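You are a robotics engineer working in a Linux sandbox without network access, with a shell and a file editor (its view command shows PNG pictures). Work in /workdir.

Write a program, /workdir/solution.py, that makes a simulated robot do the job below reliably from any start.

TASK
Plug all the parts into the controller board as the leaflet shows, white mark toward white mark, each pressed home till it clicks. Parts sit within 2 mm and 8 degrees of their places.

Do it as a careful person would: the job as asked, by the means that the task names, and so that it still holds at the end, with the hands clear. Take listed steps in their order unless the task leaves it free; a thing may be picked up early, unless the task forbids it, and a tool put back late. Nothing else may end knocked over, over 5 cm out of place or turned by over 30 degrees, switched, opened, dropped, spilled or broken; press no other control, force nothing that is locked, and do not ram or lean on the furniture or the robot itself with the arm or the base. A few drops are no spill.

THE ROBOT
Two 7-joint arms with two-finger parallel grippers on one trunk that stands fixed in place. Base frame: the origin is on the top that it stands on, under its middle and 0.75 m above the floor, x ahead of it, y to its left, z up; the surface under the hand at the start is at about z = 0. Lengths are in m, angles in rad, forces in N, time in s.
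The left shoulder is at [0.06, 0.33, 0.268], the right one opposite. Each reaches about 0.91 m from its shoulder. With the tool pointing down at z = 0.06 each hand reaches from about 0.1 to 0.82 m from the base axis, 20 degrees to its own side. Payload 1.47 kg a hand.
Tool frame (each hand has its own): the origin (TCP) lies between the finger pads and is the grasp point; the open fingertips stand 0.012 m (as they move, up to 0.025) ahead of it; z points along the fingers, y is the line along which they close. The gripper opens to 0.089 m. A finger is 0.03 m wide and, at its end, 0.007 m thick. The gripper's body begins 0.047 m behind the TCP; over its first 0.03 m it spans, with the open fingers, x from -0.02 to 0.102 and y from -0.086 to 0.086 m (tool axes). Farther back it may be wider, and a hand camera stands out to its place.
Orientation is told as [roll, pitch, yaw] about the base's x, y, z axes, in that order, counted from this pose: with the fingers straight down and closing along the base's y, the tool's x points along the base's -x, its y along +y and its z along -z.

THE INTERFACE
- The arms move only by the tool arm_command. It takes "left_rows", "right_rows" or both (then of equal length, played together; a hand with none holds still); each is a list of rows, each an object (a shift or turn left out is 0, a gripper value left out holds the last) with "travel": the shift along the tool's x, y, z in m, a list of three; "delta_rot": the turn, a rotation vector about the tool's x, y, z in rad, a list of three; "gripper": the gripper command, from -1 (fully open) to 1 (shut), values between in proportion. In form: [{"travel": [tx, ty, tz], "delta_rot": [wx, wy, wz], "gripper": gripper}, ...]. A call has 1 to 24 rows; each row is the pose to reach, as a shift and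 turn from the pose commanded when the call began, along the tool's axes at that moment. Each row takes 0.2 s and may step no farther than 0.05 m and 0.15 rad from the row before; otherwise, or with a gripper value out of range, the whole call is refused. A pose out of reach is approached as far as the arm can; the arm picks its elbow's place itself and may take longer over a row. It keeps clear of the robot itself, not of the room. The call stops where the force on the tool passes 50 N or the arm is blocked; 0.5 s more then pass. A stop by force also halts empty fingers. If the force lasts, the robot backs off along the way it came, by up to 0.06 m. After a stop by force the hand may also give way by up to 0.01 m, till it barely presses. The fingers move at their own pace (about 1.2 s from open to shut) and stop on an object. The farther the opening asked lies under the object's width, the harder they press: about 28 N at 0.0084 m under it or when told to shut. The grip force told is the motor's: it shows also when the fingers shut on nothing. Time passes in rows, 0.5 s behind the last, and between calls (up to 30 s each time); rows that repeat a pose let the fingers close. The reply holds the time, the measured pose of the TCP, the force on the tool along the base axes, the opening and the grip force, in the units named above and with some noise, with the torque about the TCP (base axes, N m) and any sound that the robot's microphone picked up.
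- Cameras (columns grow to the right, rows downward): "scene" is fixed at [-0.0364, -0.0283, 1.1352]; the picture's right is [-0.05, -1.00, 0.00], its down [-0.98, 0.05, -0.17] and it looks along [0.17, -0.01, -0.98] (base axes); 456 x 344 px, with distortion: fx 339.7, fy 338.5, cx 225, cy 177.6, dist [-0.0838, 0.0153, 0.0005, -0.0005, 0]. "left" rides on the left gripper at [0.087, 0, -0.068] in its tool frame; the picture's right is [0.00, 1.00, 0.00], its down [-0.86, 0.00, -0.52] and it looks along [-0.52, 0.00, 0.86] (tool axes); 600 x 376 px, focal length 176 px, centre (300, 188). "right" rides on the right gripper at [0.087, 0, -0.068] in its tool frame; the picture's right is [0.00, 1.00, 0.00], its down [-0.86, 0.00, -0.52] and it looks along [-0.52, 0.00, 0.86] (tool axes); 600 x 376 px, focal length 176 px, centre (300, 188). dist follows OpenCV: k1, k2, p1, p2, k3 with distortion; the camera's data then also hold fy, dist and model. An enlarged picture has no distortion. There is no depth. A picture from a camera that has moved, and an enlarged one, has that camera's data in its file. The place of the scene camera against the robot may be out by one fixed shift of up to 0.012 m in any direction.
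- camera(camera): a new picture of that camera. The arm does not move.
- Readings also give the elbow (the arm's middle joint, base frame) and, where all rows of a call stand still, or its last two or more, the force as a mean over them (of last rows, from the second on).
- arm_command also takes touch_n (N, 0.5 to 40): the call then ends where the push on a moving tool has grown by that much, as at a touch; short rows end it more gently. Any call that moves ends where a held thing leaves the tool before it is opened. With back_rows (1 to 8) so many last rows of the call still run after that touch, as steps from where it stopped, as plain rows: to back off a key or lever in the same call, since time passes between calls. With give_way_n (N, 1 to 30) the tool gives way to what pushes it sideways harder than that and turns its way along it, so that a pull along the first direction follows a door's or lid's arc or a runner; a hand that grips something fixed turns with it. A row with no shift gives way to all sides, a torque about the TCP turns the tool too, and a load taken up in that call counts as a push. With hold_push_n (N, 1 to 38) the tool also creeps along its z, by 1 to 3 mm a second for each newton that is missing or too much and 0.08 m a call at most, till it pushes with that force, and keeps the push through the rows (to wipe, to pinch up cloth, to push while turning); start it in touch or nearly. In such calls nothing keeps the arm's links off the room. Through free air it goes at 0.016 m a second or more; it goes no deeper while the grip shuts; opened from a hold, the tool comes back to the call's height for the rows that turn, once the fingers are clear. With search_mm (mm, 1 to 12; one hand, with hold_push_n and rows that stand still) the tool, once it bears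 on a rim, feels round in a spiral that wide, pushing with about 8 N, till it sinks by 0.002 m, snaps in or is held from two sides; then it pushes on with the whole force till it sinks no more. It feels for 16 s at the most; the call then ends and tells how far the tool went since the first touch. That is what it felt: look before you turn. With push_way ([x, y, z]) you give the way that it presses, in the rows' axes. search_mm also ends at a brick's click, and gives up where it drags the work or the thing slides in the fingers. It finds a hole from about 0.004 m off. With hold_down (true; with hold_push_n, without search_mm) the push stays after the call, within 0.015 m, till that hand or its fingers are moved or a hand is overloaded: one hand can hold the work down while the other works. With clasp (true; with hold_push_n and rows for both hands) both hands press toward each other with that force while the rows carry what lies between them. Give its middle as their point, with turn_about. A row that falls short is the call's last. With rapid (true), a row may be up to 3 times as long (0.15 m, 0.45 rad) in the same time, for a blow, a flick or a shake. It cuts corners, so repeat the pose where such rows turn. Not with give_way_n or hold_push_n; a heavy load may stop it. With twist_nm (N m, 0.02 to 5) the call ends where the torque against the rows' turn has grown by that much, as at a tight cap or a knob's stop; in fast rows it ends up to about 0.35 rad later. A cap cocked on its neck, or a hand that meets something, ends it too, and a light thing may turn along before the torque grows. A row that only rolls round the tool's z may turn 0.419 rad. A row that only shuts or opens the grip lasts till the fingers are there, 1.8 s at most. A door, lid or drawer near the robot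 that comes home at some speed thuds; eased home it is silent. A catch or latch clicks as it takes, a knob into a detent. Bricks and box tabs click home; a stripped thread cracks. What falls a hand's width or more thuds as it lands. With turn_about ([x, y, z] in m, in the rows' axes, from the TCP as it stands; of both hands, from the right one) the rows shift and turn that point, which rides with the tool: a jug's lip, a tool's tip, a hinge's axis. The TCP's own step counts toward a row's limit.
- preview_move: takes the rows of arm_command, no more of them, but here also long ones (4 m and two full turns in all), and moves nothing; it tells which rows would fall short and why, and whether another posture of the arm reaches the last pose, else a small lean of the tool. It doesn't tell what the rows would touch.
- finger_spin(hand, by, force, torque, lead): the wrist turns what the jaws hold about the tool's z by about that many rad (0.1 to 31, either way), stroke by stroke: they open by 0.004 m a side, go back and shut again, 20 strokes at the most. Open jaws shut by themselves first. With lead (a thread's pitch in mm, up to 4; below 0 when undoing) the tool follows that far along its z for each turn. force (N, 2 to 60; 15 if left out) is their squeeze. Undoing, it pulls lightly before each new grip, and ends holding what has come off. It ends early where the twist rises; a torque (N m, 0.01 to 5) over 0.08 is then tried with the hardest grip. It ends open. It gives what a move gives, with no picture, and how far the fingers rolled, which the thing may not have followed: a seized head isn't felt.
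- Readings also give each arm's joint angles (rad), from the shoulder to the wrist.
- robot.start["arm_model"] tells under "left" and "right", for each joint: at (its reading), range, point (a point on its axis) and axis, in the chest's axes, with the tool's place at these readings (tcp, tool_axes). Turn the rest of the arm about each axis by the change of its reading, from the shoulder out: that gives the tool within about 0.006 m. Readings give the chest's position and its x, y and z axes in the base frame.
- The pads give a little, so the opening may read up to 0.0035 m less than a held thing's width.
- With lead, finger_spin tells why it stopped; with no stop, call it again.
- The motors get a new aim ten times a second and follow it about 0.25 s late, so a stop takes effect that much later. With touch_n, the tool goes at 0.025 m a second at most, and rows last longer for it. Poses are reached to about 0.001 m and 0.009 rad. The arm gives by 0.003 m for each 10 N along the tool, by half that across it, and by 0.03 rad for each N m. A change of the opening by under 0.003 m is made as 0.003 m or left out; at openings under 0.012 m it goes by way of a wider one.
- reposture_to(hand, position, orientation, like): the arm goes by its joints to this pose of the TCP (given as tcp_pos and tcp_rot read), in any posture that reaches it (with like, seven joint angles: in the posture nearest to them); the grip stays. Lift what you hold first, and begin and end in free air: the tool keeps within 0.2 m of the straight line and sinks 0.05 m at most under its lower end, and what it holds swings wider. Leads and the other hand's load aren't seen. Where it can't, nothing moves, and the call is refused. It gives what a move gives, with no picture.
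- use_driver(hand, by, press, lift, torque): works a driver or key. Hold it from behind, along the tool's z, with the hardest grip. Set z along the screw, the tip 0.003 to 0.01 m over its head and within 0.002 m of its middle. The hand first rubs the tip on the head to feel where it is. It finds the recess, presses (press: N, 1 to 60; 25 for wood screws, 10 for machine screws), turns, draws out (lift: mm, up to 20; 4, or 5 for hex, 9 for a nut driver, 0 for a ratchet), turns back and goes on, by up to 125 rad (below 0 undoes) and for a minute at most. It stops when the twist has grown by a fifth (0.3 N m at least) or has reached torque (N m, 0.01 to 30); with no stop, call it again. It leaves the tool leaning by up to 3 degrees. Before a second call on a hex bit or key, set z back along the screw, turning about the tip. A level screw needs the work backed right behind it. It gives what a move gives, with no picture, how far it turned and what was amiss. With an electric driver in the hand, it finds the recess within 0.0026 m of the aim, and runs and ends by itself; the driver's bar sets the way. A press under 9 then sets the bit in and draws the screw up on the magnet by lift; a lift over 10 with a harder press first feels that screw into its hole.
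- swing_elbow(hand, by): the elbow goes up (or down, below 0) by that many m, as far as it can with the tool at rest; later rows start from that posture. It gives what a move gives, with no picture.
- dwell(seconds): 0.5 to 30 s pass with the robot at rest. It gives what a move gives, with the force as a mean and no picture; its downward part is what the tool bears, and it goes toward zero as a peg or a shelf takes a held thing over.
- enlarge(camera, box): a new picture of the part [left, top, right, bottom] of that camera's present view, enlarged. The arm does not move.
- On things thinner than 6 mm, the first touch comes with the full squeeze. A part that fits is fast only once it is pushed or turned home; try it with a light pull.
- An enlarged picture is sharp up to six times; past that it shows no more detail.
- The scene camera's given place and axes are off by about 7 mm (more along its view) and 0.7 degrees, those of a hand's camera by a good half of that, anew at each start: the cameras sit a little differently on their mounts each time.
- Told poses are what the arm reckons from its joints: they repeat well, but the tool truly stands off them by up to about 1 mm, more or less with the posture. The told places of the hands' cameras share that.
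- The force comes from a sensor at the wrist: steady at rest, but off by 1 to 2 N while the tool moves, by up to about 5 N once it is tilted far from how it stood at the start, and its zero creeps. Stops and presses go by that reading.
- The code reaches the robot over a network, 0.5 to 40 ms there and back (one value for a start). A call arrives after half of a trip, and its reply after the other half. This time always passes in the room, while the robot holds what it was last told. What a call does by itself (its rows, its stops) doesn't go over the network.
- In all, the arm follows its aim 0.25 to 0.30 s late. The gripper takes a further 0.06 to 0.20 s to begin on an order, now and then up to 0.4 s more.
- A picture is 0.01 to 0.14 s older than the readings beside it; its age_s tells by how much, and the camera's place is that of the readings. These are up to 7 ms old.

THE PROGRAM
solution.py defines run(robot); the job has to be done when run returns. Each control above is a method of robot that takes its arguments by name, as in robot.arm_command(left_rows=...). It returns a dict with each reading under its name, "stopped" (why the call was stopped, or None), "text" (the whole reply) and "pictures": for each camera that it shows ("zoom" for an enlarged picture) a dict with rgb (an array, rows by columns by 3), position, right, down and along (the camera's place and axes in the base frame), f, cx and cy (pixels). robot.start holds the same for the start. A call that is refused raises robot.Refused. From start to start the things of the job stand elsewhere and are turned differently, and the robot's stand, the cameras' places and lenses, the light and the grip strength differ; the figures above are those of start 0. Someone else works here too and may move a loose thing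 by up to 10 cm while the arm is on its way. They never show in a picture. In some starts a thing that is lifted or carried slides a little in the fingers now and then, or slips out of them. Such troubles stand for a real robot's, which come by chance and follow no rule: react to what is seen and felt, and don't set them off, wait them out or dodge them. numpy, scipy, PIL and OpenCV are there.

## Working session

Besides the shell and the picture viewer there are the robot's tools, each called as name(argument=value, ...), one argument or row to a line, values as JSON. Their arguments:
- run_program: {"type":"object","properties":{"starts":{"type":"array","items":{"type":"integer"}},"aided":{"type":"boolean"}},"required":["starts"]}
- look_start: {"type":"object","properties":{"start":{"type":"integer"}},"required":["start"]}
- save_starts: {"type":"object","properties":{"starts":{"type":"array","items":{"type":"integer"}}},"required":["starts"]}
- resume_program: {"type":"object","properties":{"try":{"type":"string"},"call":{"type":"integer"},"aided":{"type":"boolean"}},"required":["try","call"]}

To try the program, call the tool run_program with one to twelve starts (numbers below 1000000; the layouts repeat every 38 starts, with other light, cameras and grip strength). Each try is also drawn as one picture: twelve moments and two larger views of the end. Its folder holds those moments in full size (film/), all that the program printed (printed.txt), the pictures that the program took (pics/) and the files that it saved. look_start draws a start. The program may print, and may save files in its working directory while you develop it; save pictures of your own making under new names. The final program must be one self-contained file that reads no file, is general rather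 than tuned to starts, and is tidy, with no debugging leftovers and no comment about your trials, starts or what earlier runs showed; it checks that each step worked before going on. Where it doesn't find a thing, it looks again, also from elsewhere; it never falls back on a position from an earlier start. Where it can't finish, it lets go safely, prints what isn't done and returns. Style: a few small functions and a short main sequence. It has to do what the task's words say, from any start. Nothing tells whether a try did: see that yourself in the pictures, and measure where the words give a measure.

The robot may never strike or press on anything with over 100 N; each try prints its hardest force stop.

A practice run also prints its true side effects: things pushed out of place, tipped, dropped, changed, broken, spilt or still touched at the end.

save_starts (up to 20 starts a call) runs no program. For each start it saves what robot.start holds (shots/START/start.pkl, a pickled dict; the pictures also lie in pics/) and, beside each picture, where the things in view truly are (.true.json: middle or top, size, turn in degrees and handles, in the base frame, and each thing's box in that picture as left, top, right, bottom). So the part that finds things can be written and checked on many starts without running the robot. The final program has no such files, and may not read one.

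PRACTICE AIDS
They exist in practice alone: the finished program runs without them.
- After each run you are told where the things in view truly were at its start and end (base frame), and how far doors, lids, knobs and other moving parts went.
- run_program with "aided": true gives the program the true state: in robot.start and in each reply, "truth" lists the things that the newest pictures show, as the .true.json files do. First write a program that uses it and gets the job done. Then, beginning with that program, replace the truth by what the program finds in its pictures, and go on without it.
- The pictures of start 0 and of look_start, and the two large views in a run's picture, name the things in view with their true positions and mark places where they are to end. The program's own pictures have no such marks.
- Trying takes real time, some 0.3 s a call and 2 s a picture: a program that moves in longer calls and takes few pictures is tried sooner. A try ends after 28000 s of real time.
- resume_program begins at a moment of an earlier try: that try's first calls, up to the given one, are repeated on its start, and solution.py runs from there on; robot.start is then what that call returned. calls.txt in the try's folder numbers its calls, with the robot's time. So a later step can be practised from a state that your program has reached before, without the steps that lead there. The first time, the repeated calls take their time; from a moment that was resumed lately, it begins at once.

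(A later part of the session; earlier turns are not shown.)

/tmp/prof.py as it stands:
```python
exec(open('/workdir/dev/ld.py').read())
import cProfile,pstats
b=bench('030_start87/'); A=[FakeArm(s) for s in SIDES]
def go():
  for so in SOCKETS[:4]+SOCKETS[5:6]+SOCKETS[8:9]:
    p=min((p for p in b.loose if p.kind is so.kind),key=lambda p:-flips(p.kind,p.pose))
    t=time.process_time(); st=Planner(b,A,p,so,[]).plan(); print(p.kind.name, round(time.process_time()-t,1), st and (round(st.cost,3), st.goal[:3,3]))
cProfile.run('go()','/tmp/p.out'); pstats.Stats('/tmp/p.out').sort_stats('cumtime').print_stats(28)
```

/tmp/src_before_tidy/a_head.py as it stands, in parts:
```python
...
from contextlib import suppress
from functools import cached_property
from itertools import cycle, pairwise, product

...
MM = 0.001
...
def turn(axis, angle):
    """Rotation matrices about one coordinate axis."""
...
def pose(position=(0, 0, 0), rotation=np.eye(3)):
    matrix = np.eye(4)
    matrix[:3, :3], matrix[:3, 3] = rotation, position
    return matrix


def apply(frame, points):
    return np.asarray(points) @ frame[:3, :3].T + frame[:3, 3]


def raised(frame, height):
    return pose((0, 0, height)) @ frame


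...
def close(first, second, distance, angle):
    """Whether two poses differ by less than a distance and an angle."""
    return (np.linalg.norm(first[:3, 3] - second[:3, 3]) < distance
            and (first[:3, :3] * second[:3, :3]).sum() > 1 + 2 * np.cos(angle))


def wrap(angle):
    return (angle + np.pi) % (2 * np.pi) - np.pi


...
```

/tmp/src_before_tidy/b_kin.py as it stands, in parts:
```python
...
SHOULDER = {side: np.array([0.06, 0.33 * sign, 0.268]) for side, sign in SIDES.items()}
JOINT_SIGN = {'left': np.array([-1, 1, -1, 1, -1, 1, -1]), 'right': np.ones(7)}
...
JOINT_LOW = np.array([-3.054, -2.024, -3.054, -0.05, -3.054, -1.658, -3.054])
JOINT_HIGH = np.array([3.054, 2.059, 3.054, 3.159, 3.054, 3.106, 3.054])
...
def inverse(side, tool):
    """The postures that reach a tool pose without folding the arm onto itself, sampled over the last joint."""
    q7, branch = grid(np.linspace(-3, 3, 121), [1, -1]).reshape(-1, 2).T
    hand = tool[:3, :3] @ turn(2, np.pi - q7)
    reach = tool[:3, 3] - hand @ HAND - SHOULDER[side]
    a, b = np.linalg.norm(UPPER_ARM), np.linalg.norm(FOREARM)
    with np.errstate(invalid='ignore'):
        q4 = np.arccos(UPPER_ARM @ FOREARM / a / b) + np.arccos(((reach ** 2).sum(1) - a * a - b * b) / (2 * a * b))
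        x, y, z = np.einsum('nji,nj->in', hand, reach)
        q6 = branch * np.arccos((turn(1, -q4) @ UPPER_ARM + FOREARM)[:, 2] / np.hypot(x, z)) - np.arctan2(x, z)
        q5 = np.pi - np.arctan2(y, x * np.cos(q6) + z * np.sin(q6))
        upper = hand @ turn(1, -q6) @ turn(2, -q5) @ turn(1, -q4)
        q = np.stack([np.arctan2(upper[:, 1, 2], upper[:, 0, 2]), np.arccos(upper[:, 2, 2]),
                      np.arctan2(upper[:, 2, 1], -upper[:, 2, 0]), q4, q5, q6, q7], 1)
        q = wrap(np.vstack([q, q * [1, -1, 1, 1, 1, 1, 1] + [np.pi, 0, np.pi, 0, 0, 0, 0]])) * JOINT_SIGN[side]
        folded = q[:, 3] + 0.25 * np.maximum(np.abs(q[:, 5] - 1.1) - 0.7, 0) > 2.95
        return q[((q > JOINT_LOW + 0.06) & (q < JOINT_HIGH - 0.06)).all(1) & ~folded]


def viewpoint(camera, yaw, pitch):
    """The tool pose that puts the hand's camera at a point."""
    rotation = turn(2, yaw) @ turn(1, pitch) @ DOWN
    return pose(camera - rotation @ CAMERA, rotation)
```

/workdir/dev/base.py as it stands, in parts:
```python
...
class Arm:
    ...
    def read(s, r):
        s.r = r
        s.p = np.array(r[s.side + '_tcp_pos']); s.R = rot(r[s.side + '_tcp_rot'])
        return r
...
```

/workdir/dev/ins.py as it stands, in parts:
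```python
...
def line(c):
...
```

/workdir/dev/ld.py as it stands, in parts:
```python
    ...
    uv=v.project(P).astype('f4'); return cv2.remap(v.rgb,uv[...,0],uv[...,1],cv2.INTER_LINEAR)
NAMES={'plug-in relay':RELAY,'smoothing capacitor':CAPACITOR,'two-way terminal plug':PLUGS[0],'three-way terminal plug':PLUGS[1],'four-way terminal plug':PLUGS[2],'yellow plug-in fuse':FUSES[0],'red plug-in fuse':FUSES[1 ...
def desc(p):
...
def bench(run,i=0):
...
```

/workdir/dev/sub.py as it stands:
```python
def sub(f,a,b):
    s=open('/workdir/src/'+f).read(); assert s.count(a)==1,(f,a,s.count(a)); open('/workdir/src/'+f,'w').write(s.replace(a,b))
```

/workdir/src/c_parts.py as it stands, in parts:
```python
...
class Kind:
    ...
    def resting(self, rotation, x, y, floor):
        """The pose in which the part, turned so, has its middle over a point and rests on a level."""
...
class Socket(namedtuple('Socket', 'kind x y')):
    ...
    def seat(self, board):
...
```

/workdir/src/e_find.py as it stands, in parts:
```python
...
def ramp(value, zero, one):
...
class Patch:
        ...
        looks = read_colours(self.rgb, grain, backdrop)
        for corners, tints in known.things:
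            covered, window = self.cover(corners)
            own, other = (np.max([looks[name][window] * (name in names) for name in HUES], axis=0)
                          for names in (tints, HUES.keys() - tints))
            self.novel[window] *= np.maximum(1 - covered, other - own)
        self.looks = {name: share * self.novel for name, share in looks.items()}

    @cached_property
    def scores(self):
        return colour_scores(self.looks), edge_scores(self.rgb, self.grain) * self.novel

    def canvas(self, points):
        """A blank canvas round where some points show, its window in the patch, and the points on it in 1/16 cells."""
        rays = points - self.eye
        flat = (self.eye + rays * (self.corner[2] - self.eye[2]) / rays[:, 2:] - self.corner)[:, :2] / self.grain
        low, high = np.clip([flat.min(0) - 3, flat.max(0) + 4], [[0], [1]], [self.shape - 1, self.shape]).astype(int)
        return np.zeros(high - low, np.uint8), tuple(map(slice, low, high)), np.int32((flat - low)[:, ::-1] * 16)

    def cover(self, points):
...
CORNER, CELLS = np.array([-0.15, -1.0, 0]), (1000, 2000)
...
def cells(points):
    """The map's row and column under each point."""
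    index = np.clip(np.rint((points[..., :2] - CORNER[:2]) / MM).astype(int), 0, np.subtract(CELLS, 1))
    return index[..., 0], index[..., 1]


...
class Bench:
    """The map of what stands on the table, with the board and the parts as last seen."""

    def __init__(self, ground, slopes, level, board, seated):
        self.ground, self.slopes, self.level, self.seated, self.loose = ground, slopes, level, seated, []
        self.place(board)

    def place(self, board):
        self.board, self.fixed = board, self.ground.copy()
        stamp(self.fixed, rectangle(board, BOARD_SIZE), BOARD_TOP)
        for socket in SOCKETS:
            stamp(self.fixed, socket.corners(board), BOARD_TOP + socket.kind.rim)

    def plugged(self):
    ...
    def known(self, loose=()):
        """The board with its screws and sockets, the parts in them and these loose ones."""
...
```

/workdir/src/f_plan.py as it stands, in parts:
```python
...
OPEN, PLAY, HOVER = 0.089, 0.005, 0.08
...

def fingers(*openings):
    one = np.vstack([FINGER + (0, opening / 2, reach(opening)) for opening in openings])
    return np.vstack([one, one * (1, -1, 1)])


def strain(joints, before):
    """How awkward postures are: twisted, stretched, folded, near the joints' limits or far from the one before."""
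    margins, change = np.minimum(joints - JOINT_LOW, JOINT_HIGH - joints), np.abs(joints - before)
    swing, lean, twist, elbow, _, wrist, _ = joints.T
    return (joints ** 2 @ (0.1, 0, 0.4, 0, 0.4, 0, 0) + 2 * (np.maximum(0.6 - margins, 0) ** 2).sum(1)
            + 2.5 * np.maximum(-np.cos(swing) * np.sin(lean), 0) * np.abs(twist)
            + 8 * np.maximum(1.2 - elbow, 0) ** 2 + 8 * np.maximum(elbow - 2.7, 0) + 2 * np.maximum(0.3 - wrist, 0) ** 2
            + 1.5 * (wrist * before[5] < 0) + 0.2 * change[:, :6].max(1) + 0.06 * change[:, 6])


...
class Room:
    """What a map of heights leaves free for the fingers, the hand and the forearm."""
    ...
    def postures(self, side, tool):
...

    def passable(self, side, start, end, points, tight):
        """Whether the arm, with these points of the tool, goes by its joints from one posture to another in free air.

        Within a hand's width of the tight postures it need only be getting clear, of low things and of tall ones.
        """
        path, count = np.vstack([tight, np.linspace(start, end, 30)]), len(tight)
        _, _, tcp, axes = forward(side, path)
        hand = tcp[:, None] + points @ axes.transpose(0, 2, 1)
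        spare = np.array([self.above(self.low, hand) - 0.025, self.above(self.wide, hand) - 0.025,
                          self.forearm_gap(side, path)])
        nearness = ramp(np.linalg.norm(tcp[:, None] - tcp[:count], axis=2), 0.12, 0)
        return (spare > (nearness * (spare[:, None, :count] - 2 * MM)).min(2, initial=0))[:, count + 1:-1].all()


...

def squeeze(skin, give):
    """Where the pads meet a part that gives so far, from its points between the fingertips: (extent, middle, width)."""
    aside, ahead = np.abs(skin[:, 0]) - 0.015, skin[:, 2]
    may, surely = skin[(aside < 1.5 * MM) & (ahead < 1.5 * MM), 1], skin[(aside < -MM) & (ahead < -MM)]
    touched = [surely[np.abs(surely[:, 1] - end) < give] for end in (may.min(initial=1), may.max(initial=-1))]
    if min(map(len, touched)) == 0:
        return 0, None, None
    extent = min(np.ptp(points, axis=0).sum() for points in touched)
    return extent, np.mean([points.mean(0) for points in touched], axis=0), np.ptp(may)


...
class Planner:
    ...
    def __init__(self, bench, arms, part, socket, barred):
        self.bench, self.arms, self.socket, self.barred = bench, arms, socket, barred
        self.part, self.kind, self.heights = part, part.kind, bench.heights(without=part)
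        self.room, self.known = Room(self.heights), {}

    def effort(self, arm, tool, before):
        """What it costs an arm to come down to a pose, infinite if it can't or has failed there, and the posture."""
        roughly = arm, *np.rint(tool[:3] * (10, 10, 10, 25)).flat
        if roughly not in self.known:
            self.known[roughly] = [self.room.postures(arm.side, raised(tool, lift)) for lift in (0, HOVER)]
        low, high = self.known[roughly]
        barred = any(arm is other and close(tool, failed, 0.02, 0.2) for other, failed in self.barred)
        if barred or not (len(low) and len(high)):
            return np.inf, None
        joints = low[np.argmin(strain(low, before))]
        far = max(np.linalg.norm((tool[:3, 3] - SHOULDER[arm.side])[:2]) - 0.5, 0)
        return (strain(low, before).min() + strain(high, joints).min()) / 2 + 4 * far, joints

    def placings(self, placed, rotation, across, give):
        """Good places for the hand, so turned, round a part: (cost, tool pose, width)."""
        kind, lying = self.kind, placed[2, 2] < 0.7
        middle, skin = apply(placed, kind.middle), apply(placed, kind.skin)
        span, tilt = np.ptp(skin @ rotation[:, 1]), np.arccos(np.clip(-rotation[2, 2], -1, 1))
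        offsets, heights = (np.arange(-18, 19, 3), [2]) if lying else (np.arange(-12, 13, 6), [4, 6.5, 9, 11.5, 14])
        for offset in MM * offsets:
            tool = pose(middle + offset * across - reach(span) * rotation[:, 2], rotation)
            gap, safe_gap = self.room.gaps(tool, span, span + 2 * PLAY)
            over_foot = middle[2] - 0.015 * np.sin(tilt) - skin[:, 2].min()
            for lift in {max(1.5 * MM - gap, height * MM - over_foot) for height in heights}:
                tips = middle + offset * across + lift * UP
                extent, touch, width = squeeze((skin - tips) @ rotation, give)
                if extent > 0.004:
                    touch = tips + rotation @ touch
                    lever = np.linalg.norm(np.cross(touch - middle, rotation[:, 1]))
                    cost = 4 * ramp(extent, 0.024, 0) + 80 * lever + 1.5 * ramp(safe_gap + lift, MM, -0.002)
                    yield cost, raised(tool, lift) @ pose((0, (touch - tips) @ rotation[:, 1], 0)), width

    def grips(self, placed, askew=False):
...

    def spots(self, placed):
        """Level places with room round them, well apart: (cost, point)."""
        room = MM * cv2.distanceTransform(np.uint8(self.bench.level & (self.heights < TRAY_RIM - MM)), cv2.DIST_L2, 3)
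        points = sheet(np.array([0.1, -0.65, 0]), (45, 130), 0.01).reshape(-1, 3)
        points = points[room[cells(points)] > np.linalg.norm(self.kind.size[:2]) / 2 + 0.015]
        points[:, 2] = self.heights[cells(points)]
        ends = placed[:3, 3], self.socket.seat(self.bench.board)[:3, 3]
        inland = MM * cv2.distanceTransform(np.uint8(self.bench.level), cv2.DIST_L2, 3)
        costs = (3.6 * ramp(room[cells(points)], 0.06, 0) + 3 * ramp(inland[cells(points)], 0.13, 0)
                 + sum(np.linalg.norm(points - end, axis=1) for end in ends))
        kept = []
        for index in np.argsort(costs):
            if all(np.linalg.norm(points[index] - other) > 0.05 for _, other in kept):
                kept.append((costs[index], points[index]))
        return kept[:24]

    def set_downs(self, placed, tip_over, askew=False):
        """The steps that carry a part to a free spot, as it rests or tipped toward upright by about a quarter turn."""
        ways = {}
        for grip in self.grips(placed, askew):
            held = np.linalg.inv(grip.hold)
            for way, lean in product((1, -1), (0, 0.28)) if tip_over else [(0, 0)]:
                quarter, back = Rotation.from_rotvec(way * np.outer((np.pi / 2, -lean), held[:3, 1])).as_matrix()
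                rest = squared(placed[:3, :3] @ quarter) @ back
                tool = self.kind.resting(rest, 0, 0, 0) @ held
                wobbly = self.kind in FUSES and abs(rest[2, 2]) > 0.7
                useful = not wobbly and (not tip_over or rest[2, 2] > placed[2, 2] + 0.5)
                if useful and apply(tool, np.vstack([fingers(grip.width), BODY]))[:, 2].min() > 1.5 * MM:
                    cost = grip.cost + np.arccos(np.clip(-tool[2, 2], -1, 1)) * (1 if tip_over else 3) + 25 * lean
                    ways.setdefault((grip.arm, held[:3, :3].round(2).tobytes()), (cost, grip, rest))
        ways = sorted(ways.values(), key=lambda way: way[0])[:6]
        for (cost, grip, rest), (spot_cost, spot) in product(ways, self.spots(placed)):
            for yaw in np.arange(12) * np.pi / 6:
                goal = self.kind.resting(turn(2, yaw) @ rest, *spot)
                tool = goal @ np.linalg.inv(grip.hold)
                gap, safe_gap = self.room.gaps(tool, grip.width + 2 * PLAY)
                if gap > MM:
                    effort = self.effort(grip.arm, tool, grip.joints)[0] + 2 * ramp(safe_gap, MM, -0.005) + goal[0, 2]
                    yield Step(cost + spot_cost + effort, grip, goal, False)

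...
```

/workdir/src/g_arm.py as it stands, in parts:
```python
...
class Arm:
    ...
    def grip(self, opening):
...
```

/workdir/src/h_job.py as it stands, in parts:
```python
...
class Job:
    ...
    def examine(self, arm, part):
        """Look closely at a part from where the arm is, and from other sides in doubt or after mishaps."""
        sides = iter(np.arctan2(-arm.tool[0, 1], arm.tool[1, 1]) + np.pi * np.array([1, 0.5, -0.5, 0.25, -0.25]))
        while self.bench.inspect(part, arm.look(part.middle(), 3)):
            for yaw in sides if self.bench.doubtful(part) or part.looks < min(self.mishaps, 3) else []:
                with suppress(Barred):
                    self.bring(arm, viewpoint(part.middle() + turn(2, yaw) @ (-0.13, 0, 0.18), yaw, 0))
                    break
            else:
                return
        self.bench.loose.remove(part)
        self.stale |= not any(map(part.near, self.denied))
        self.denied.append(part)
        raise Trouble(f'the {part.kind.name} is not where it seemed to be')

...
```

```bash
cd /workdir && cp -r src /tmp/src_030 && cat > /tmp/fast.py <<'EOF'
exec(open('dev/sub.py').read())
sub('a_head.py', "from functools import cached_property\n", "from functools import cached_property, lru_cache\n")
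sub('b_kin.py', """        q = wrap(np.vstack([q, q * [1, -1, 1, 1, 1, 1, 1] + [np.pi, 0, np.pi, 0, 0, 0, 0]])) * JOINT_SIGN[side]
        folded = q[:, 3] + 0.25 * np.maximum(np.abs(q[:, 5] - 1.1) - 0.7, 0) > 2.95
        return q[((q > JOINT_LOW + 0.06) & (q < JOINT_HIGH - 0.06)).all(1) & ~folded]
""", """    q = q[np.isfinite(q6)]
    q = wrap(np.vstack([q, q * [1, -1, 1, 1, 1, 1, 1] + [np.pi, 0, np.pi, 0, 0, 0, 0]])) * JOINT_SIGN[side]
    folded = q[:, 3] + 0.25 * np.maximum(np.abs(q[:, 5] - 1.1) - 0.7, 0) > 2.95
    return q[((q > JOINT_LOW + 0.06) & (q < JOINT_HIGH - 0.06)).all(1) & ~folded]
""")
sub('e_find.py', """    index = np.clip(np.rint((points[..., :2] - CORNER[:2]) / MM).astype(int), 0, np.subtract(CELLS, 1))
    return index[..., 0], index[..., 1]
""", """    return tuple((points[..., axis] / MM + (0.5 - CORNER[axis] / MM)).clip(0, count - 1).astype(int)
                 for axis, count in enumerate(CELLS))
""")
sub('f_plan.py', "def fingers(*openings):", "@lru_cache\ndef fingers(*openings):")
sub('f_plan.py', '''def squeeze(skin, give):
    """Where the pads meet a part that gives so far, from its points between the fingertips: (extent, middle, width)."""
    aside, ahead''', '''@lru_cache(20000)
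def squeeze(kind, give, *placed):
    """Where the pads meet a part that gives so far, from its pose at the fingertips: (extent, middle, width)."""
    skin = apply(np.reshape(placed, (3, 4)), kind.skin)
    aside, ahead''')
sub('f_plan.py', """                extent, touch, width = squeeze((skin - tips) @ rotation, give)
                if extent > 0.004:
                    touch = tips + rotation @ touch
                    lever = np.linalg.norm(np.cross(touch - middle, rotation[:, 1]))
                    cost = 4 * ramp(extent, 0.024, 0) + 80 * lever + 1.5 * ramp(safe_gap + lift, MM, -0.002)
                    yield cost, raised(tool, lift) @ pose((0, (touch - tips) @ rotation[:, 1], 0)), width
""", """                between = rotation.T @ (pose(-tips) @ placed)[:3]
                extent, touch, width = squeeze(kind, give, *between.round(5).ravel().tolist())
                if extent > 0.004:
                    lever = np.hypot(*(touch + (tips - middle) @ rotation)[::2])
                    cost = 4 * ramp(extent, 0.024, 0) + 80 * lever + 1.5 * ramp(safe_gap + lift, MM, -0.002)
                    yield cost, raised(tool, lift) @ pose((0, touch[1], 0)), width
""")
sub('f_plan.py', """        self.room, self.known = Room(self.heights), {}
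""", """        self.room = Room(self.heights)
""")
sub('f_plan.py', """        roughly = arm, *np.rint(tool[:3] * (10, 10, 10, 25)).flat
        if roughly not in self.known:
            self.known[roughly] = [self.room.postures(arm.side, raised(tool, lift)) for lift in (0, HOVER)]
        low, high = self.known[roughly]
        barred = any(arm is other and close(tool, failed, 0.02, 0.2) for other, failed in self.barred)
        if barred or not (len(low) and len(high)):
            return np.inf, None
        joints = low[np.argmin(strain(low, before))]
        far = max(np.linalg.norm((tool[:3, 3] - SHOULDER[arm.side])[:2]) - 0.5, 0)
        return (strain(low, before).min() + strain(high, joints).min()) / 2 + 4 * far, joints
""", """        roughly = arm, np.rint(tool[:3] * (10, 10, 10, 25)).astype(np.int8).tobytes()
        if roughly not in self.bench.descents:
            self.bench.descents[roughly] = self.room.descents(arm.side, tool)
        joints, strains = self.bench.descents[roughly]
        if not len(joints) or any(arm is other and close(tool, failed, 0.02, 0.2) for other, failed in self.barred):
            return np.inf, None
        strains = strains + remoteness(joints, before)
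        far = max(np.hypot(*(tool[:2, 3] - SHOULDER[arm.side][:2])) - 0.5, 0)
        return strains.min() / 2 + 4 * far, joints[strains.argmin()]
""")
sub('f_plan.py', '''def strain(joints, before):
    """How awkward postures are: twisted, stretched, folded, near the joints' limits or far from the one before."""
    margins, change = np.minimum(joints - JOINT_LOW, JOINT_HIGH - joints), np.abs(joints - before)
''', '''def remoteness(joints, before):
    """What it costs to get to postures from another."""
    change = np.abs(joints - before)
    return 1.5 * (joints[..., 5] * before[..., 5] < 0) + 0.2 * change[..., :6].max(-1) + 0.06 * change[..., 6]


def strain(joints, before):
    """How awkward postures are: twisted, stretched, folded, near the joints' limits or far from the one before."""
    margins = np.minimum(joints - JOINT_LOW, JOINT_HIGH - joints)
''')
sub('f_plan.py', """            + 1.5 * (wrist * before[5] < 0) + 0.2 * change[:, :6].max(1) + 0.06 * change[:, 6])
""", """            + remoteness(joints, before))
""")
sub('f_plan.py', '''    def passable(self''', '''    def descents(self, side, tool):
        """Some postures in which the arm can come down to a pose, and the strain of each with that over it."""
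        low, high = (self.postures(side, raised(tool, lift))[::2] for lift in (0, HOVER))
        strains = strain(low, low) + (strain(high, high) + remoteness(high, low[:, None])).min(1, initial=np.inf)
        fair = strains < strains.min(initial=np.inf) + 3
        return low[fair], strains[fair]

    def passable(self''')
sub('f_plan.py', '''    def spots(self, placed):
        """Level places with room round them, well apart: (cost, point)."""
        room''', '''    @cached_property
    def clearings(self):
        """Level places with room round them, and what each costs for being cramped or near the table's edge."""
        room''')
sub('f_plan.py', '''        ends = placed[:3, 3], self.socket.seat(self.bench.board)[:3, 3]
        inland = MM * cv2.distanceTransform(np.uint8(self.bench.level), cv2.DIST_L2, 3)
        costs = (3.6 * ramp(room[cells(points)], 0.06, 0) + 3 * ramp(inland[cells(points)], 0.13, 0)
                 + sum(np.linalg.norm(points - end, axis=1) for end in ends))
        kept = []
        for index in np.argsort(costs):
            if all(np.linalg.norm(points[index] - other) > 0.05 for _, other in kept):
                kept.append((costs[index], points[index]))
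        return kept[:24]
''', '''        inland = MM * cv2.distanceTransform(np.uint8(self.bench.level), cv2.DIST_L2, 3)
        return points, 3.6 * ramp(room[cells(points)], 0.06, 0) + 3 * ramp(inland[cells(points)], 0.13, 0)

    def spots(self, placed):
        """The best places to set the part down on its way, well apart: (cost, point)."""
        (points, costs), kept = self.clearings, []
        for end in placed, self.socket.seat(self.bench.board):
            costs = costs + np.linalg.norm(points - end[:3, 3], axis=1)
        while len(kept) < 24 and np.isfinite(costs).any():
            kept.append((costs.min(), points[costs.argmin()]))
            costs[np.linalg.norm(points - kept[-1][1], axis=1) <= 0.05] = np.inf
        return kept
''')
sub('f_plan.py', """                    ways.setdefault((grip.arm, held[:3, :3].round(2).tobytes()), (cost, grip, rest))
""", """                    way = cost, grip, self.kind.resting(turn(2, -heading(tool)) @ rest, 0, 0, 0)
                    ways.setdefault((grip.arm, held[:3, :3].round(2).tobytes()), way)
""")
sub('f_plan.py', """            for way, lean in product((1, -1), (0, 0.28)) if tip_over else [(0, 0)]:
                quarter, back = Rotation.from_rotvec(way * np.outer""", """            for sense, lean in product((1, -1), (0, 0.28)) if tip_over else [(0, 0)]:
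                quarter, back = Rotation.from_rotvec(sense * np.outer""")
sub('f_plan.py', """            for yaw in np.arange(12) * np.pi / 6:
                goal = self.kind.resting(turn(2, yaw) @ rest, *spot)
                tool = goal @ np.linalg.inv(grip.hold)
""", """            held = np.linalg.inv(grip.hold)
            for spin in turn(2, np.arange(12) * np.pi / 6):
                goal = pose(spot, spin) @ rest
                tool = goal @ held
""")
sub('b_kin.py', '''def viewpoint(''', '''def heading(tool):
    """How far a tool is turned about the plumb line."""
    return np.arctan2(-tool[0, 1], tool[1, 1])


def viewpoint(''')
sub('h_job.py', "iter(np.arctan2(-arm.tool[0, 1], arm.tool[1, 1]) + np.pi", "iter(heading(arm.tool) + np.pi")
sub('e_find.py', '''    """The map of what stands on the table, with the board and the parts as last seen."""

    def __init__(self, ground, slopes, level, board, seated):
        self.ground, self.slopes, self.level, self.seated, self.loose = ground, slopes, level, seated, []
''', '''    """The map of what stands on the table, the board and the parts as last seen, and where the arms can come down."""

    def __init__(self, ground, slopes, level, board, seated):
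        self.ground, self.slopes, self.level, self.seated = ground, slopes, level, seated
        self.loose, self.descents = [], {}
''')
EOF
python /tmp/fast.py && sed -i "s/^cProfile.run.*/go(); cProfile.run('go()','\/tmp\/p.out'); pstats.Stats('\/tmp\/p.out').sort_stats('cumtime').print_stats(24); print(len(b.descents), sum(j.nbytes for j,_ in b.descents.values()))/" /tmp/prof.py && timeout 300 python /tmp/prof.py | cut -c1-70,145-200
```

```text
2-way plug 14.2 (np.float64(14.55), array([0.47, 0.48, 0.  ]))
3-way plug 15.2 (np.float64(17.054), array([0.3 , 0.31, 0.01]))
4-way plug 12.5 (np.float64(18.657), array([ 0.33, -0.33,  0.01]))
yellow fuse 7.7 (np.float64(13.482), array([0.48, 0.47, 0.01]))
relay 6.1 (np.float64(19.023), array([ 0.44, -0.47,  0.01]))
capacitor 4.0 (np.float64(14.543), array([0.49, 0.48, 0.01]))
2-way plug 8.8 (np.float64(14.55), array([0.47, 0.48, 0.  ]))
3-way plug 7.6 (np.float64(17.054), array([0.3 , 0.31, 0.01]))
4-way plug 7.2 (np.float64(18.657), array([ 0.33, -0.33,  0.01]))
yellow fuse 9.8 (np.float64(13.482), array([0.48, 0.47, 0.01]))
relay 10.7 (np.float64(19.023), array([ 0.44, -0.47,  0.01]))
capacitor 7.2 (np.float64(14.543), array([0.49, 0.48, 0.01]))
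Sun Jan  3 02:59:42 2027    /tmp/p.out

         19645706 function calls (19490527 primitive calls) in 51.267 

   Ordered by: cumulative time
   List reduced from 240 to 24 due to restriction <24>

   ncalls  tottime  percall  cumtime  percall filename:lineno(function
        1    0.000    0.000   51.296   51.296 {built-in method builtin
        1    0.000    0.000   51.296   51.296 <string>:1(<module>)
        1    0.003    0.003   51.296   51.296 /tmp/prof.py:4(go)
        6    0.000    0.000   50.947    8.491 /workdir/src/f_plan.py:2
   109/12    0.038    0.000   50.942    4.245 /workdir/src/f_plan.py:2
155464/400    0.221    0.000   50.849    0.127 {built-in method builti
    34026    0.053    0.000   50.809    0.001 /workdir/src/f_plan.py:2
    46322    2.104    0.000   36.159    0.001 /workdir/src/f_plan.py:2
      109    1.214    0.011   27.178    0.249 /workdir/src/f_plan.py:1
   140562    0.695    0.000   23.231    0.000 /workdir/src/f_plan.py:6
    41762    2.742    0.000   19.167    0.000 /workdir/src/f_plan.py:1
   421686    6.459    0.000   17.737    0.000 /workdir/src/f_plan.py:6
     3495    0.309    0.000   14.597    0.004 /workdir/src/f_plan.py:2
   421812    0.967    0.000    9.741    0.000 /workdir/src/e_find.py:2
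  1265436    4.336    0.000    8.773    0.000 /workdir/src/e_find.py:2
   340493    5.843    0.000    5.919    0.000 /workdir/src/a_head.py:4
    45454    0.901    0.000    4.104    0.000 /workdir/src/f_plan.py:1
   843636    0.540    0.000    3.333    0.000 {method 'clip' of 'numpy
    23528    1.257    0.000    3.253    0.000 /workdir/src/f_plan.py:1
    86872    1.538    0.000    3.213    0.000 /workdir/src/f_plan.py:1
   354062    0.912    0.000    2.481    0.000 /workdir/src/a_head.py:3
   617395    0.432    0.000    2.378    0.000 {method 'min' of 'numpy.


13396 11862760
```

```bash
cd /workdir && F="SEEK|FOUND|FILLED|!! (adv|sur|sea)|INSPECT|PLAN|TAKE|INSERT|PRESS|TWIST"; grep -E "$F" runs/030_start99/log.txt | awk '$1>1946' | cut -c1-175 | sed 's/capacitor/cap/;s/smoothing ca//' | head -90
```

```text
1947.3 FILLED cap True
1947.3 PLAN 39.2s cap left c 14.7 w 35.0 ([ 259.  -332.9   29.5] tilt 15 yaw -113) -> spot ([355.2 443.5  34.5] tilt 15 yaw -143)
1986.8 INSPECT v39 1.1s True cap [ 257.4 -338.9   10.9] tilt 90 dir 157 up x m 1 q [1.3] TRUE  err [ 1.4  1.1 -0.1] yaw -114.0 tilt 90
2030.6 INSPECT v40 1.3s True cap [ 256.5 -338.7   10.9] tilt 90 dir 157 up x m 38 q [1.2 1.2] TRUE  err [ 0.5  1.3 -0.1] yaw -114.0 tilt 90
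2043.8 INSPECT v41 2.7s True cap [ 257.2 -339.    10.9] tilt 90 dir 158 up x m 4 q [1.2 1.2 1.3] TRUE  err [ 1.2  1.  -0.1] yaw -114.0 tilt 90
2043.8 PLAN 28.2s cap left c 15.0 w 35.0 ([ 259.9 -333.3   29.5] tilt 15 yaw -112) -> spot ([355.2 443.6  34.5] tilt 15 yaw -142)
2076.9 INSPECT v42 3.7s True cap [ 257.1 -338.6   10.9] tilt 90 dir 156 up x m 0 q [1.3 1.2 1.2 1.3] TRUE  err [ 1.1  1.4 -0.1] yaw -114.0 tilt 90
2076.9 PLAN 31.1s cap left c 13.5 w 35.0 ([ 259.9 -332.9   29.5] tilt 15 yaw -114) -> spot ([355.3 443.5  34.5] tilt 15 yaw -144)
2076.9 TAKE cap
2117.2 !! advance Trouble the cap was not gripped
2117.2 PLAN 32.1s cap left c 13.5 w 35.0 ([ 259.9 -332.9   29.5] tilt 15 yaw -114) -> spot ([355.3 443.5  34.5] tilt 15 yaw -144)
2151.9 INSPECT v43 2.9s False cap [ 250.7 -260.1   17.8] tilt 0 dir 0 up z m 0 q [0.] TRUE  err [96.7 93.9  6.8] yaw -70.0 tilt 90
2151.9 !! advance Trouble the cap is not where it seemed to be
2240.8 SEEK survey 59s 8 board [335.2 121.   17. ] missing []
2240.8 PLAN 32.7s cap left c 23.0 w 21.8 ([ 174.5 -345.4   31.3] tilt 30 yaw -161) -> spot ([ 267.2 -130.4   36.3] tilt 30 yaw 109)
2292.6 INSPECT v44 1.5s True cap [ 156.2 -352.5   10.9] tilt 90 dir -160 up x m 205 q [1.4] TRUE  err [ 2.2  1.5 -0.1] yaw -70.0 tilt 90
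2336.1 PLAN 41.1s cap left c 21.2 w 21.8 ([ 173.6 -346.    31.3] tilt 30 yaw -160) -> spot ([ 278.3 -113.1   36.3] tilt 30 yaw 170)
2372.2 INSPECT v45 3.5s True cap [ 156.1 -352.5   10.9] tilt 90 dir -160 up x m 208 q [1.4 1.4] TRUE  err [ 2.1  1.5 -0.1] yaw -70.0 tilt 90
2372.2 PLAN 36.5s cap left c 19.5 w 21.8 ([ 173.5 -346.1   31.3] tilt 30 yaw -160) -> spot ([ 278.3 -113.2   36.3] tilt 30 yaw 170)
2372.2 TAKE cap
2372.2 !! advance Barred ([ 173.5 -346.1   31.3] tilt 30 yaw -160)
2372.2 PLAN 30.0s cap left c 22.8 w 21.8 ([ 177.5 -344.7   29.3] tilt -52 yaw 20) -> spot ([ 282.5 -113.9   34.3] tilt -52 yaw -10)
2372.2 !! advance Barred ([ 177.5 -344.7   29.3] tilt -52 yaw 20)
2372.2 PLAN 24.7s cap right c 24.0 w 21.8 ([ 175.9 -345.2   31.1] tilt 37 yaw -160) -> spot ([ 289.8 -152.7   36.1] tilt 37 yaw -160)
2445.5 INSPECT v46 1.5s True cap [ 155.7 -352.6   10.9] tilt 90 dir -160 up x m 198 q [1.3] TRUE  err [ 1.7  1.4 -0.1] yaw -70.0 tilt 90
2470.7 PLAN 30.1s cap right c 24.2 w 21.8 ([ 175.6 -345.4   31.1] tilt 37 yaw -160) -> spot ([ 510.8 -353.7   31.1] tilt 37 yaw 170)
2504.0 INSPECT v47 1.9s True cap [ 155.7 -352.5   10.9] tilt 90 dir -160 up x m 234 q [1.3 1.3] TRUE  err [ 1.7  1.5 -0.1] yaw -70.0 tilt 90
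2504.0 PLAN 23.2s cap right c 22.4 w 21.8 ([ 175.6 -345.3   31.1] tilt 37 yaw -160) -> spot ([ 510.8 -353.8   31.1] tilt 37 yaw 170)
2504.0 TAKE cap
2540.4 !! advance Trouble the cap was not gripped
2540.4 PLAN 28.7s cap right c 24.0 w 21.8 ([ 177.2 -344.8   29.3] tilt -52 yaw 20) -> spot ([ 507.4 -364.8   29.3] tilt -52 yaw -40)
2588.0 INSPECT v48 1.1s True cap [ 154.5 -352.9   10.9] tilt 90 dir 20 up x m 33 q [1.5] TRUE  err [ 0.5  1.1 -0.1] yaw -70.0 tilt 90
2610.9 PLAN 2.8s cap right c 10.6 w 21.8 ([ 178.8 -344.2   29.3] tilt -52 yaw 20) -> spot ([ 277.3 -103.8   48.6] tilt 38 yaw -160)
2624.4 INSPECT v49 1.7s True cap [ 154.4 -352.5   10.9] tilt 90 dir 21 up x m 26 q [1.5 1.5] TRUE  err [ 0.4  1.5 -0.1] yaw -70.0 tilt 90
2647.7 PLAN 4.0s cap right c 10.6 w 21.8 ([ 178.6 -343.5   29.3] tilt -52 yaw 21) -> spot ([ 277.2 -153.6   48.6] tilt 38 yaw -159)
2647.7 !! advance Barred ([ 178.6 -343.5   29.3] tilt -52 yaw 21)
2647.7 PLAN 9.3s cap left c 5.4 w 27.9 ([ 169.6 -349.4   31. ] tilt 30 yaw -174) -> spot ([ 244.8 -113.2   36. ] tilt 30 yaw 6)
2678.0 INSPECT v50 3.3s True cap [ 154.4 -353.2   10. ] tilt 88 dir -160 up x m 8 q [1.4 1.4 1.4] TRUE  err [ 0.4  0.8 -1. ] yaw -70.0 tilt 90
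2678.0 PLAN 5.7s cap left c 3.1 w 28.0 ([ 169.6 -350.2   30.5] tilt 30 yaw -175) -> spot ([ 274.  -114.4   36.9] tilt 28 yaw 155)
2678.0 TAKE cap
2703.5 !! advance Trouble the cap was not gripped
2703.5 PLAN 6.9s cap right c 5.2 w 26.7 ([ 172.1 -349.5   30.3] tilt 37 yaw -175) -> spot ([ 286.8 -156.    36.9] tilt 35 yaw -175)
2730.3 INSPECT v51 1.4s True cap [ 155.7 -352.8   10.9] tilt 90 dir -160 up x m 192 q [1.4] TRUE  err [ 1.7  1.2 -0.1] yaw -70.0 tilt 90
2750.6 PLAN 7.9s cap left c 4.3 w 24.0 ([ 182.6 -338.1   31. ] tilt 30 yaw -145) -> spot ([ 290.6 -110.7   36. ] tilt 30 yaw -175)
2783.3 INSPECT v52 2.9s True cap [ 154.6 -352.8   10.9] tilt 90 dir -161 up x m 223 q [1.3 1.3] TRUE  err [ 0.6  1.2 -0.1] yaw -70.0 tilt 90
2821.1 PLAN 7.5s cap left c 5.1 w 22.3 ([ 183.6 -336.8   30.8] tilt 37 yaw -146) -> spot ([ 293.1 -110.7   35.8] tilt 37 yaw -176)
2836.9 INSPECT v53 4.2s True cap [ 155.  -353.2   10.9] tilt 90 dir -160 up x m 218 q [1.3 1.3 1.3] TRUE  err [ 1.   0.8 -0.1] yaw -70.0 tilt 90
2836.9 PLAN 8.8s cap left c 3.5 w 22.3 ([ 183.7 -336.8   30.8] tilt 37 yaw -145) -> spot ([ 293.1 -110.2   35.8] tilt 37 yaw -175)
2836.9 TAKE cap
2836.9 !! advance Barred ([ 183.7 -336.8   30.8] tilt 37 yaw -145)
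2836.9 PLAN 10.0s cap left c 4.8 w 21.1 ([ 174.5 -345.9   42.3] tilt 45 yaw -160) -> spot ([ 280.5 -113.5   47.3] tilt 45 yaw 170)
2869.1 INSPECT v54 1.6s True cap [ 156.1 -352.6   10.9] tilt 90 dir -160 up x m 226 q [1.3] TRUE  err [ 2.1  1.4 -0.1] yaw -70.0 tilt 90
2878.9 PLAN 9.9s cap right c 5.2 w 27.4 ([ 170.8 -349.5   30.8] tilt 37 yaw -175) -> spot ([ 274.7 -106.8   35.8] tilt 37 yaw -175)
2905.4 INSPECT v55 3.4s True cap [ 153.9 -353.3   10.3] tilt 92 dir -161 up x m 257 q [1.4 1.3] TRUE  err [-0.1  0.7 -0.7] yaw -70.0 tilt 90
2928.1 PLAN 9.6s cap right c 6.5 w 37.7 ([ 161.7 -355.1   33.3] tilt 45 yaw 162) -> spot ([ 388.1 -230.7   38.9] tilt 45 yaw 162)
2948.3 INSPECT v56 5.2s True cap [ 153.1 -353.3   10. ] tilt 91 dir -161 up x m 244 q [1.5 1.4 1.3] TRUE  err [-0.9  0.7 -1. ] yaw -70.0 tilt 90
2948.3 PLAN 9.9s cap right c 4.7 w 33.3 ([ 164.5 -353.4   33.3] tilt 45 yaw 169) -> spot ([ 390.7 -233.3   39.4] tilt 42 yaw 139)
2948.3 TAKE cap
2981.2 !! advance Trouble the cap was not gripped
2981.2 PLAN 6.5s cap right c 6.2 w 26.4 ([ 167.4 -350.3   33.3] tilt 45 yaw -176) -> spot ([ 394.8 -232.2   39.1] tilt 44 yaw 154)
2999.7 INSPECT v57 1.7s True cap [ 152.9 -353.3    9.9] tilt 91 dir -161 up x m 193 q [1.4] TRUE  err [-1.1  0.7 -1.1] yaw -70.0 tilt 90
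3021.7 PLAN 37.2s cap right c 25.9 w 21.8 ([ 176.3 -348.8   32.7] tilt -44 yaw 19) -> spot ([ 508.  -365.6   33.6] tilt -45 yaw -41)
3064.3 INSPECT v58 2.8s True cap [ 154.3 -353.3   11. ] tilt 92 dir -160 up x m 125 q [1.6 1.4] TRUE  err [ 0.3  0.7 -0. ] yaw -70.0 tilt 90
3087.0 PLAN 9.4s cap left c 7.5 w 21.1 ([ 173.9 -346.3   42.3] tilt 45 yaw -160) -> spot ([ 281.8 -113.7   46.3] tilt 47 yaw 170)
3120.8 INSPECT v59 4.6s True cap [ 154.9 -353.2   11. ] tilt 92 dir -160 up x m 163 q [1.3 1.5 1.3] TRUE  err [ 0.9  0.8 -0. ] yaw -70.0 tilt 90
3120.8 PLAN 6.2s cap left c 5.5 w 21.1 ([ 174.5 -346.2   42.3] tilt 45 yaw -160) -> spot ([ 281.8 -113.7   46.3] tilt 47 yaw 170)
3120.8 TAKE cap
3120.8 !! advance Barred ([ 174.5 -346.2   42.3] tilt 45 yaw -160)
3120.8 PLAN 6.6s cap left c 8.6 w 23.0 ([ 181.9 -338.5   33.2] tilt -60 yaw 35) -> spot ([ 297.7 -144.8   36.8] tilt -62 yaw 35)
3166.5 INSPECT v60 1.1s True cap [ 155.  -353.1   10.9] tilt 90 dir 19 up x m 34 q [1.4] TRUE  err [ 1.   0.9 -0.1] yaw -70.0 tilt 90
3173.9 PLAN 9.9s cap right c 5.7 w 27.4 ([ 169.8 -350.3   30.8] tilt 37 yaw -176) -> spot ([250.1 -98.6  35.8] tilt 37 yaw -56)
3203.0 INSPECT v61 2.1s True cap [ 155.1 -353.1   10.9] tilt 90 dir -160 up x m 100 q [1.4 1.4] TRUE  err [ 1.1  0.9 -0.1] yaw -70.0 tilt 90
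3223.4 PLAN 5.4s cap right c 4.9 w 26.6 ([ 172.8 -349.3   30.8] tilt 37 yaw -175) -> spot ([ 277.7 -106.2   35.8] tilt 37 yaw -175)
3234.6 INSPECT v62 2.0s True cap [ 154.  -353.1   10.9] tilt 90 dir -161 up x m 154 q [1.4 1.3 1.3] TRUE  err [ 0.   0.9 -0.1] yaw -70.0 tilt 90
3234.6 PLAN 6.0s cap right c 3.4 w 26.6 ([ 171.8 -349.5   30.8] tilt 37 yaw -176) -> spot ([ 277.7 -106.4   35.8] tilt 37 yaw -176)
3234.6 TAKE cap
3248.9 !! advance Trouble the cap was not gripped
3248.9 PLAN 5.5s cap right c 5.3 w 39.9 ([ 167.3 -358.6   30.1] tilt 37 yaw 154) -> spot ([ 283.3 -165.5   35.1] tilt 37 yaw 154)
3259.5 INSPECT v63 0.9s True cap [ 153.6 -353.6   10.8] tilt 90 dir -161 up x m 131 q [1.4] TRUE  err [-0.4  0.4 -0.2] yaw -70.0 tilt 90
3280.6 PLAN 7.7s cap right c 5.5 w 34.5 ([ 166.8 -354.6   28.7] tilt -52 yaw -11) -> spot ([ 273.1 -111.    33.8] tilt -52 yaw -11)
3295.7 INSPECT v64 2.6s True cap [ 154.4 -353.5   10.6] tilt 92 dir -160 up x m 45 q [1.5 1.4] TRUE  err [ 0.4  0.5 -0.4] yaw -70.0 tilt 90
```

```bash
cd /workdir && W=200 ./lg.sh 030_start99 2076 2118 | grep -v -E "REFUSED|PLAN|INSPECT"; W=260 ./lg.sh 030_start99 2372 2373 | grep -v -E "REFUSED|PLAN|INSPECT" | head -4;  for r in "2503 2541" "2677 2704" "2948 2982" "3234 3249"; do W=200 ./lg.sh 030_start99 $r | grep -v -E "REFUSED|PLAN|INSPECT"; done
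```

```text
2076.9 TAKE capacitor
2108.7 #608 l [260. -333.3 109.5] F [-0.4 -0.1 -1. ] w 44.8 stops so far: 1, the hardest at 50 N
2112.7 #609 l [259.2 -332.1 29.2] F [-0.4 0.3 -0.9] w 44.8 T7} stops so far: 1, the hardest at 50 N
2114.3 #610 l [259.6 -332.1 29.3] F [-0.4 0.3 -0.9] w 0.0 stops so far: 1, the hardest at 50 N
2115.7 #611 l [259.6 -332. 29.2] F [-0.4 0.4 -0.9] w 10.0 stops so far: 1, the hardest at 50 N
2117.2 #612 l [259.2 -332. 109.5] F [-0.4 0. -1. ] w 10.0 stops so far: 1, the hardest at 50 N
2117.2 !! take Trouble the capacitor was not gripped
2117.2 !! advance Trouble the capacitor was not gripped
2372.2 TAKE capacitor
2372.2 preview left hand would fall short: row 1, 2, 3 (row 1: the would meet the robot's body; short by 0.009 m and 0.0 rad; another posture of the arm reaches the last pose)
2372.2 !! take Barred ([173.5 -346.1 31.3] tilt 30 yaw -160)
2372.2 !! advance Barred ([173.5 -346.1 31.3] tilt 30 yaw -160)
2504.0 TAKE capacitor
2535.9 #702 r [175.7 -345.4 110.9] F [-0.8 0.6 -0.6] w 31.2 stops so far: 1, the hardest at 50 N
2537.3 #703 r [175.1 -345.2 101.6] F [-0.8 0.3 -0.4] w 31.2 T7} right hand out of reach, approached as far as the arm can: row 1 (row 1: the arm would meet the robot's body; short by 0.017 m and 0.0 r
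2538.8 #704 r [175.1 -345.2 101.6] F [-0.7 0.5 -0.5] w 41.2 stops so far: 1, the hardest at 50 N
2540.4 #705 r [174.7 -345.7 181.5] F [-0.7 0.6 -0.8] w 41.2 stops so far: 1, the hardest at 50 N
2540.4 !! take Trouble the capacitor was not gripped
2540.4 !! advance Trouble the capacitor was not gripped
2678.0 TAKE capacitor
2699.4 #732 l [169.7 -350. 109.9] F [-0.8 1. -0.9] w 37.6 stops so far: 1, the hardest at 50 N
2700.4 #733 l [169.5 -351. 104.7] F [-0.7 0.7 -1.1] w 37.6 T7} left hand out of reach, approached as far as the arm can: row 1 (row 1: the arm would meet the robot's body; short by 0.021 m and 0.0 rad
2701.8 #734 l [169.5 -351. 104.7] F [-0.8 0.7 -1. ] w 47.6 stops so far: 1, the hardest at 50 N
2703.5 #735 l [169.6 -350. 184.8] F [-0.4 0.6 -1.1] w 47.6 stops so far: 1, the hardest at 50 N
2703.5 !! take Trouble the capacitor was not gripped
2703.5 !! advance Trouble the capacitor was not gripped
2948.3 TAKE capacitor
2977.0 #773 r [164.9 -352.6 113.2] F [-1.3 0.2 -0.9] w 43.6 stops so far: 1, the hardest at 50 N
2978.4 #774 r [164.3 -353.7 98. ] F [-1.3 0. -0.9] w 43.6 T7} right hand out of reach, approached as far as the arm can: row 1 (row 1: the arm would meet the robot's body; short by 0.011 m and 0.0 rad
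2979.8 #775 r [164.2 -353.7 98. ] F [-1.1 0. -0.8] w 53.6 stops so far: 1, the hardest at 50 N
2981.2 #776 r [164.6 -353.5 178.1] F [-1.2 0. -0.8] w 53.6 stops so far: 1, the hardest at 50 N
2981.2 !! take Trouble the capacitor was not gripped
2981.2 !! advance Trouble the capacitor was not gripped
3234.6 TAKE capacitor
3245.0 #820 r [171.7 -349.3 110.5] F [-0.5 -0.1 -0.9] w 36.8 stops so far: 1, the hardest at 50 N
3246.2 #821 r [171.7 -349.3 101.4] F [-0.4 -0.3 -0.8] w 36.8 T7} right hand out of reach, approached as far as the arm can: row 1 (row 1: the arm would meet the robot's body; short by 0.017 m and 0.0 
3247.5 #822 r [171.6 -349.3 101.3] F [-0.4 -0.2 -0.8] w 46.8 stops so far: 1, the hardest at 50 N
3248.9 #823 r [171.1 -349.3 181.2] F [-0.5 -0.1 -1. ] w 46.8 stops so far: 1, the hardest at 50 N
3248.9 !! take Trouble the capacitor was not gripped
3248.9 !! advance Trouble the capacitor was not gripped
```

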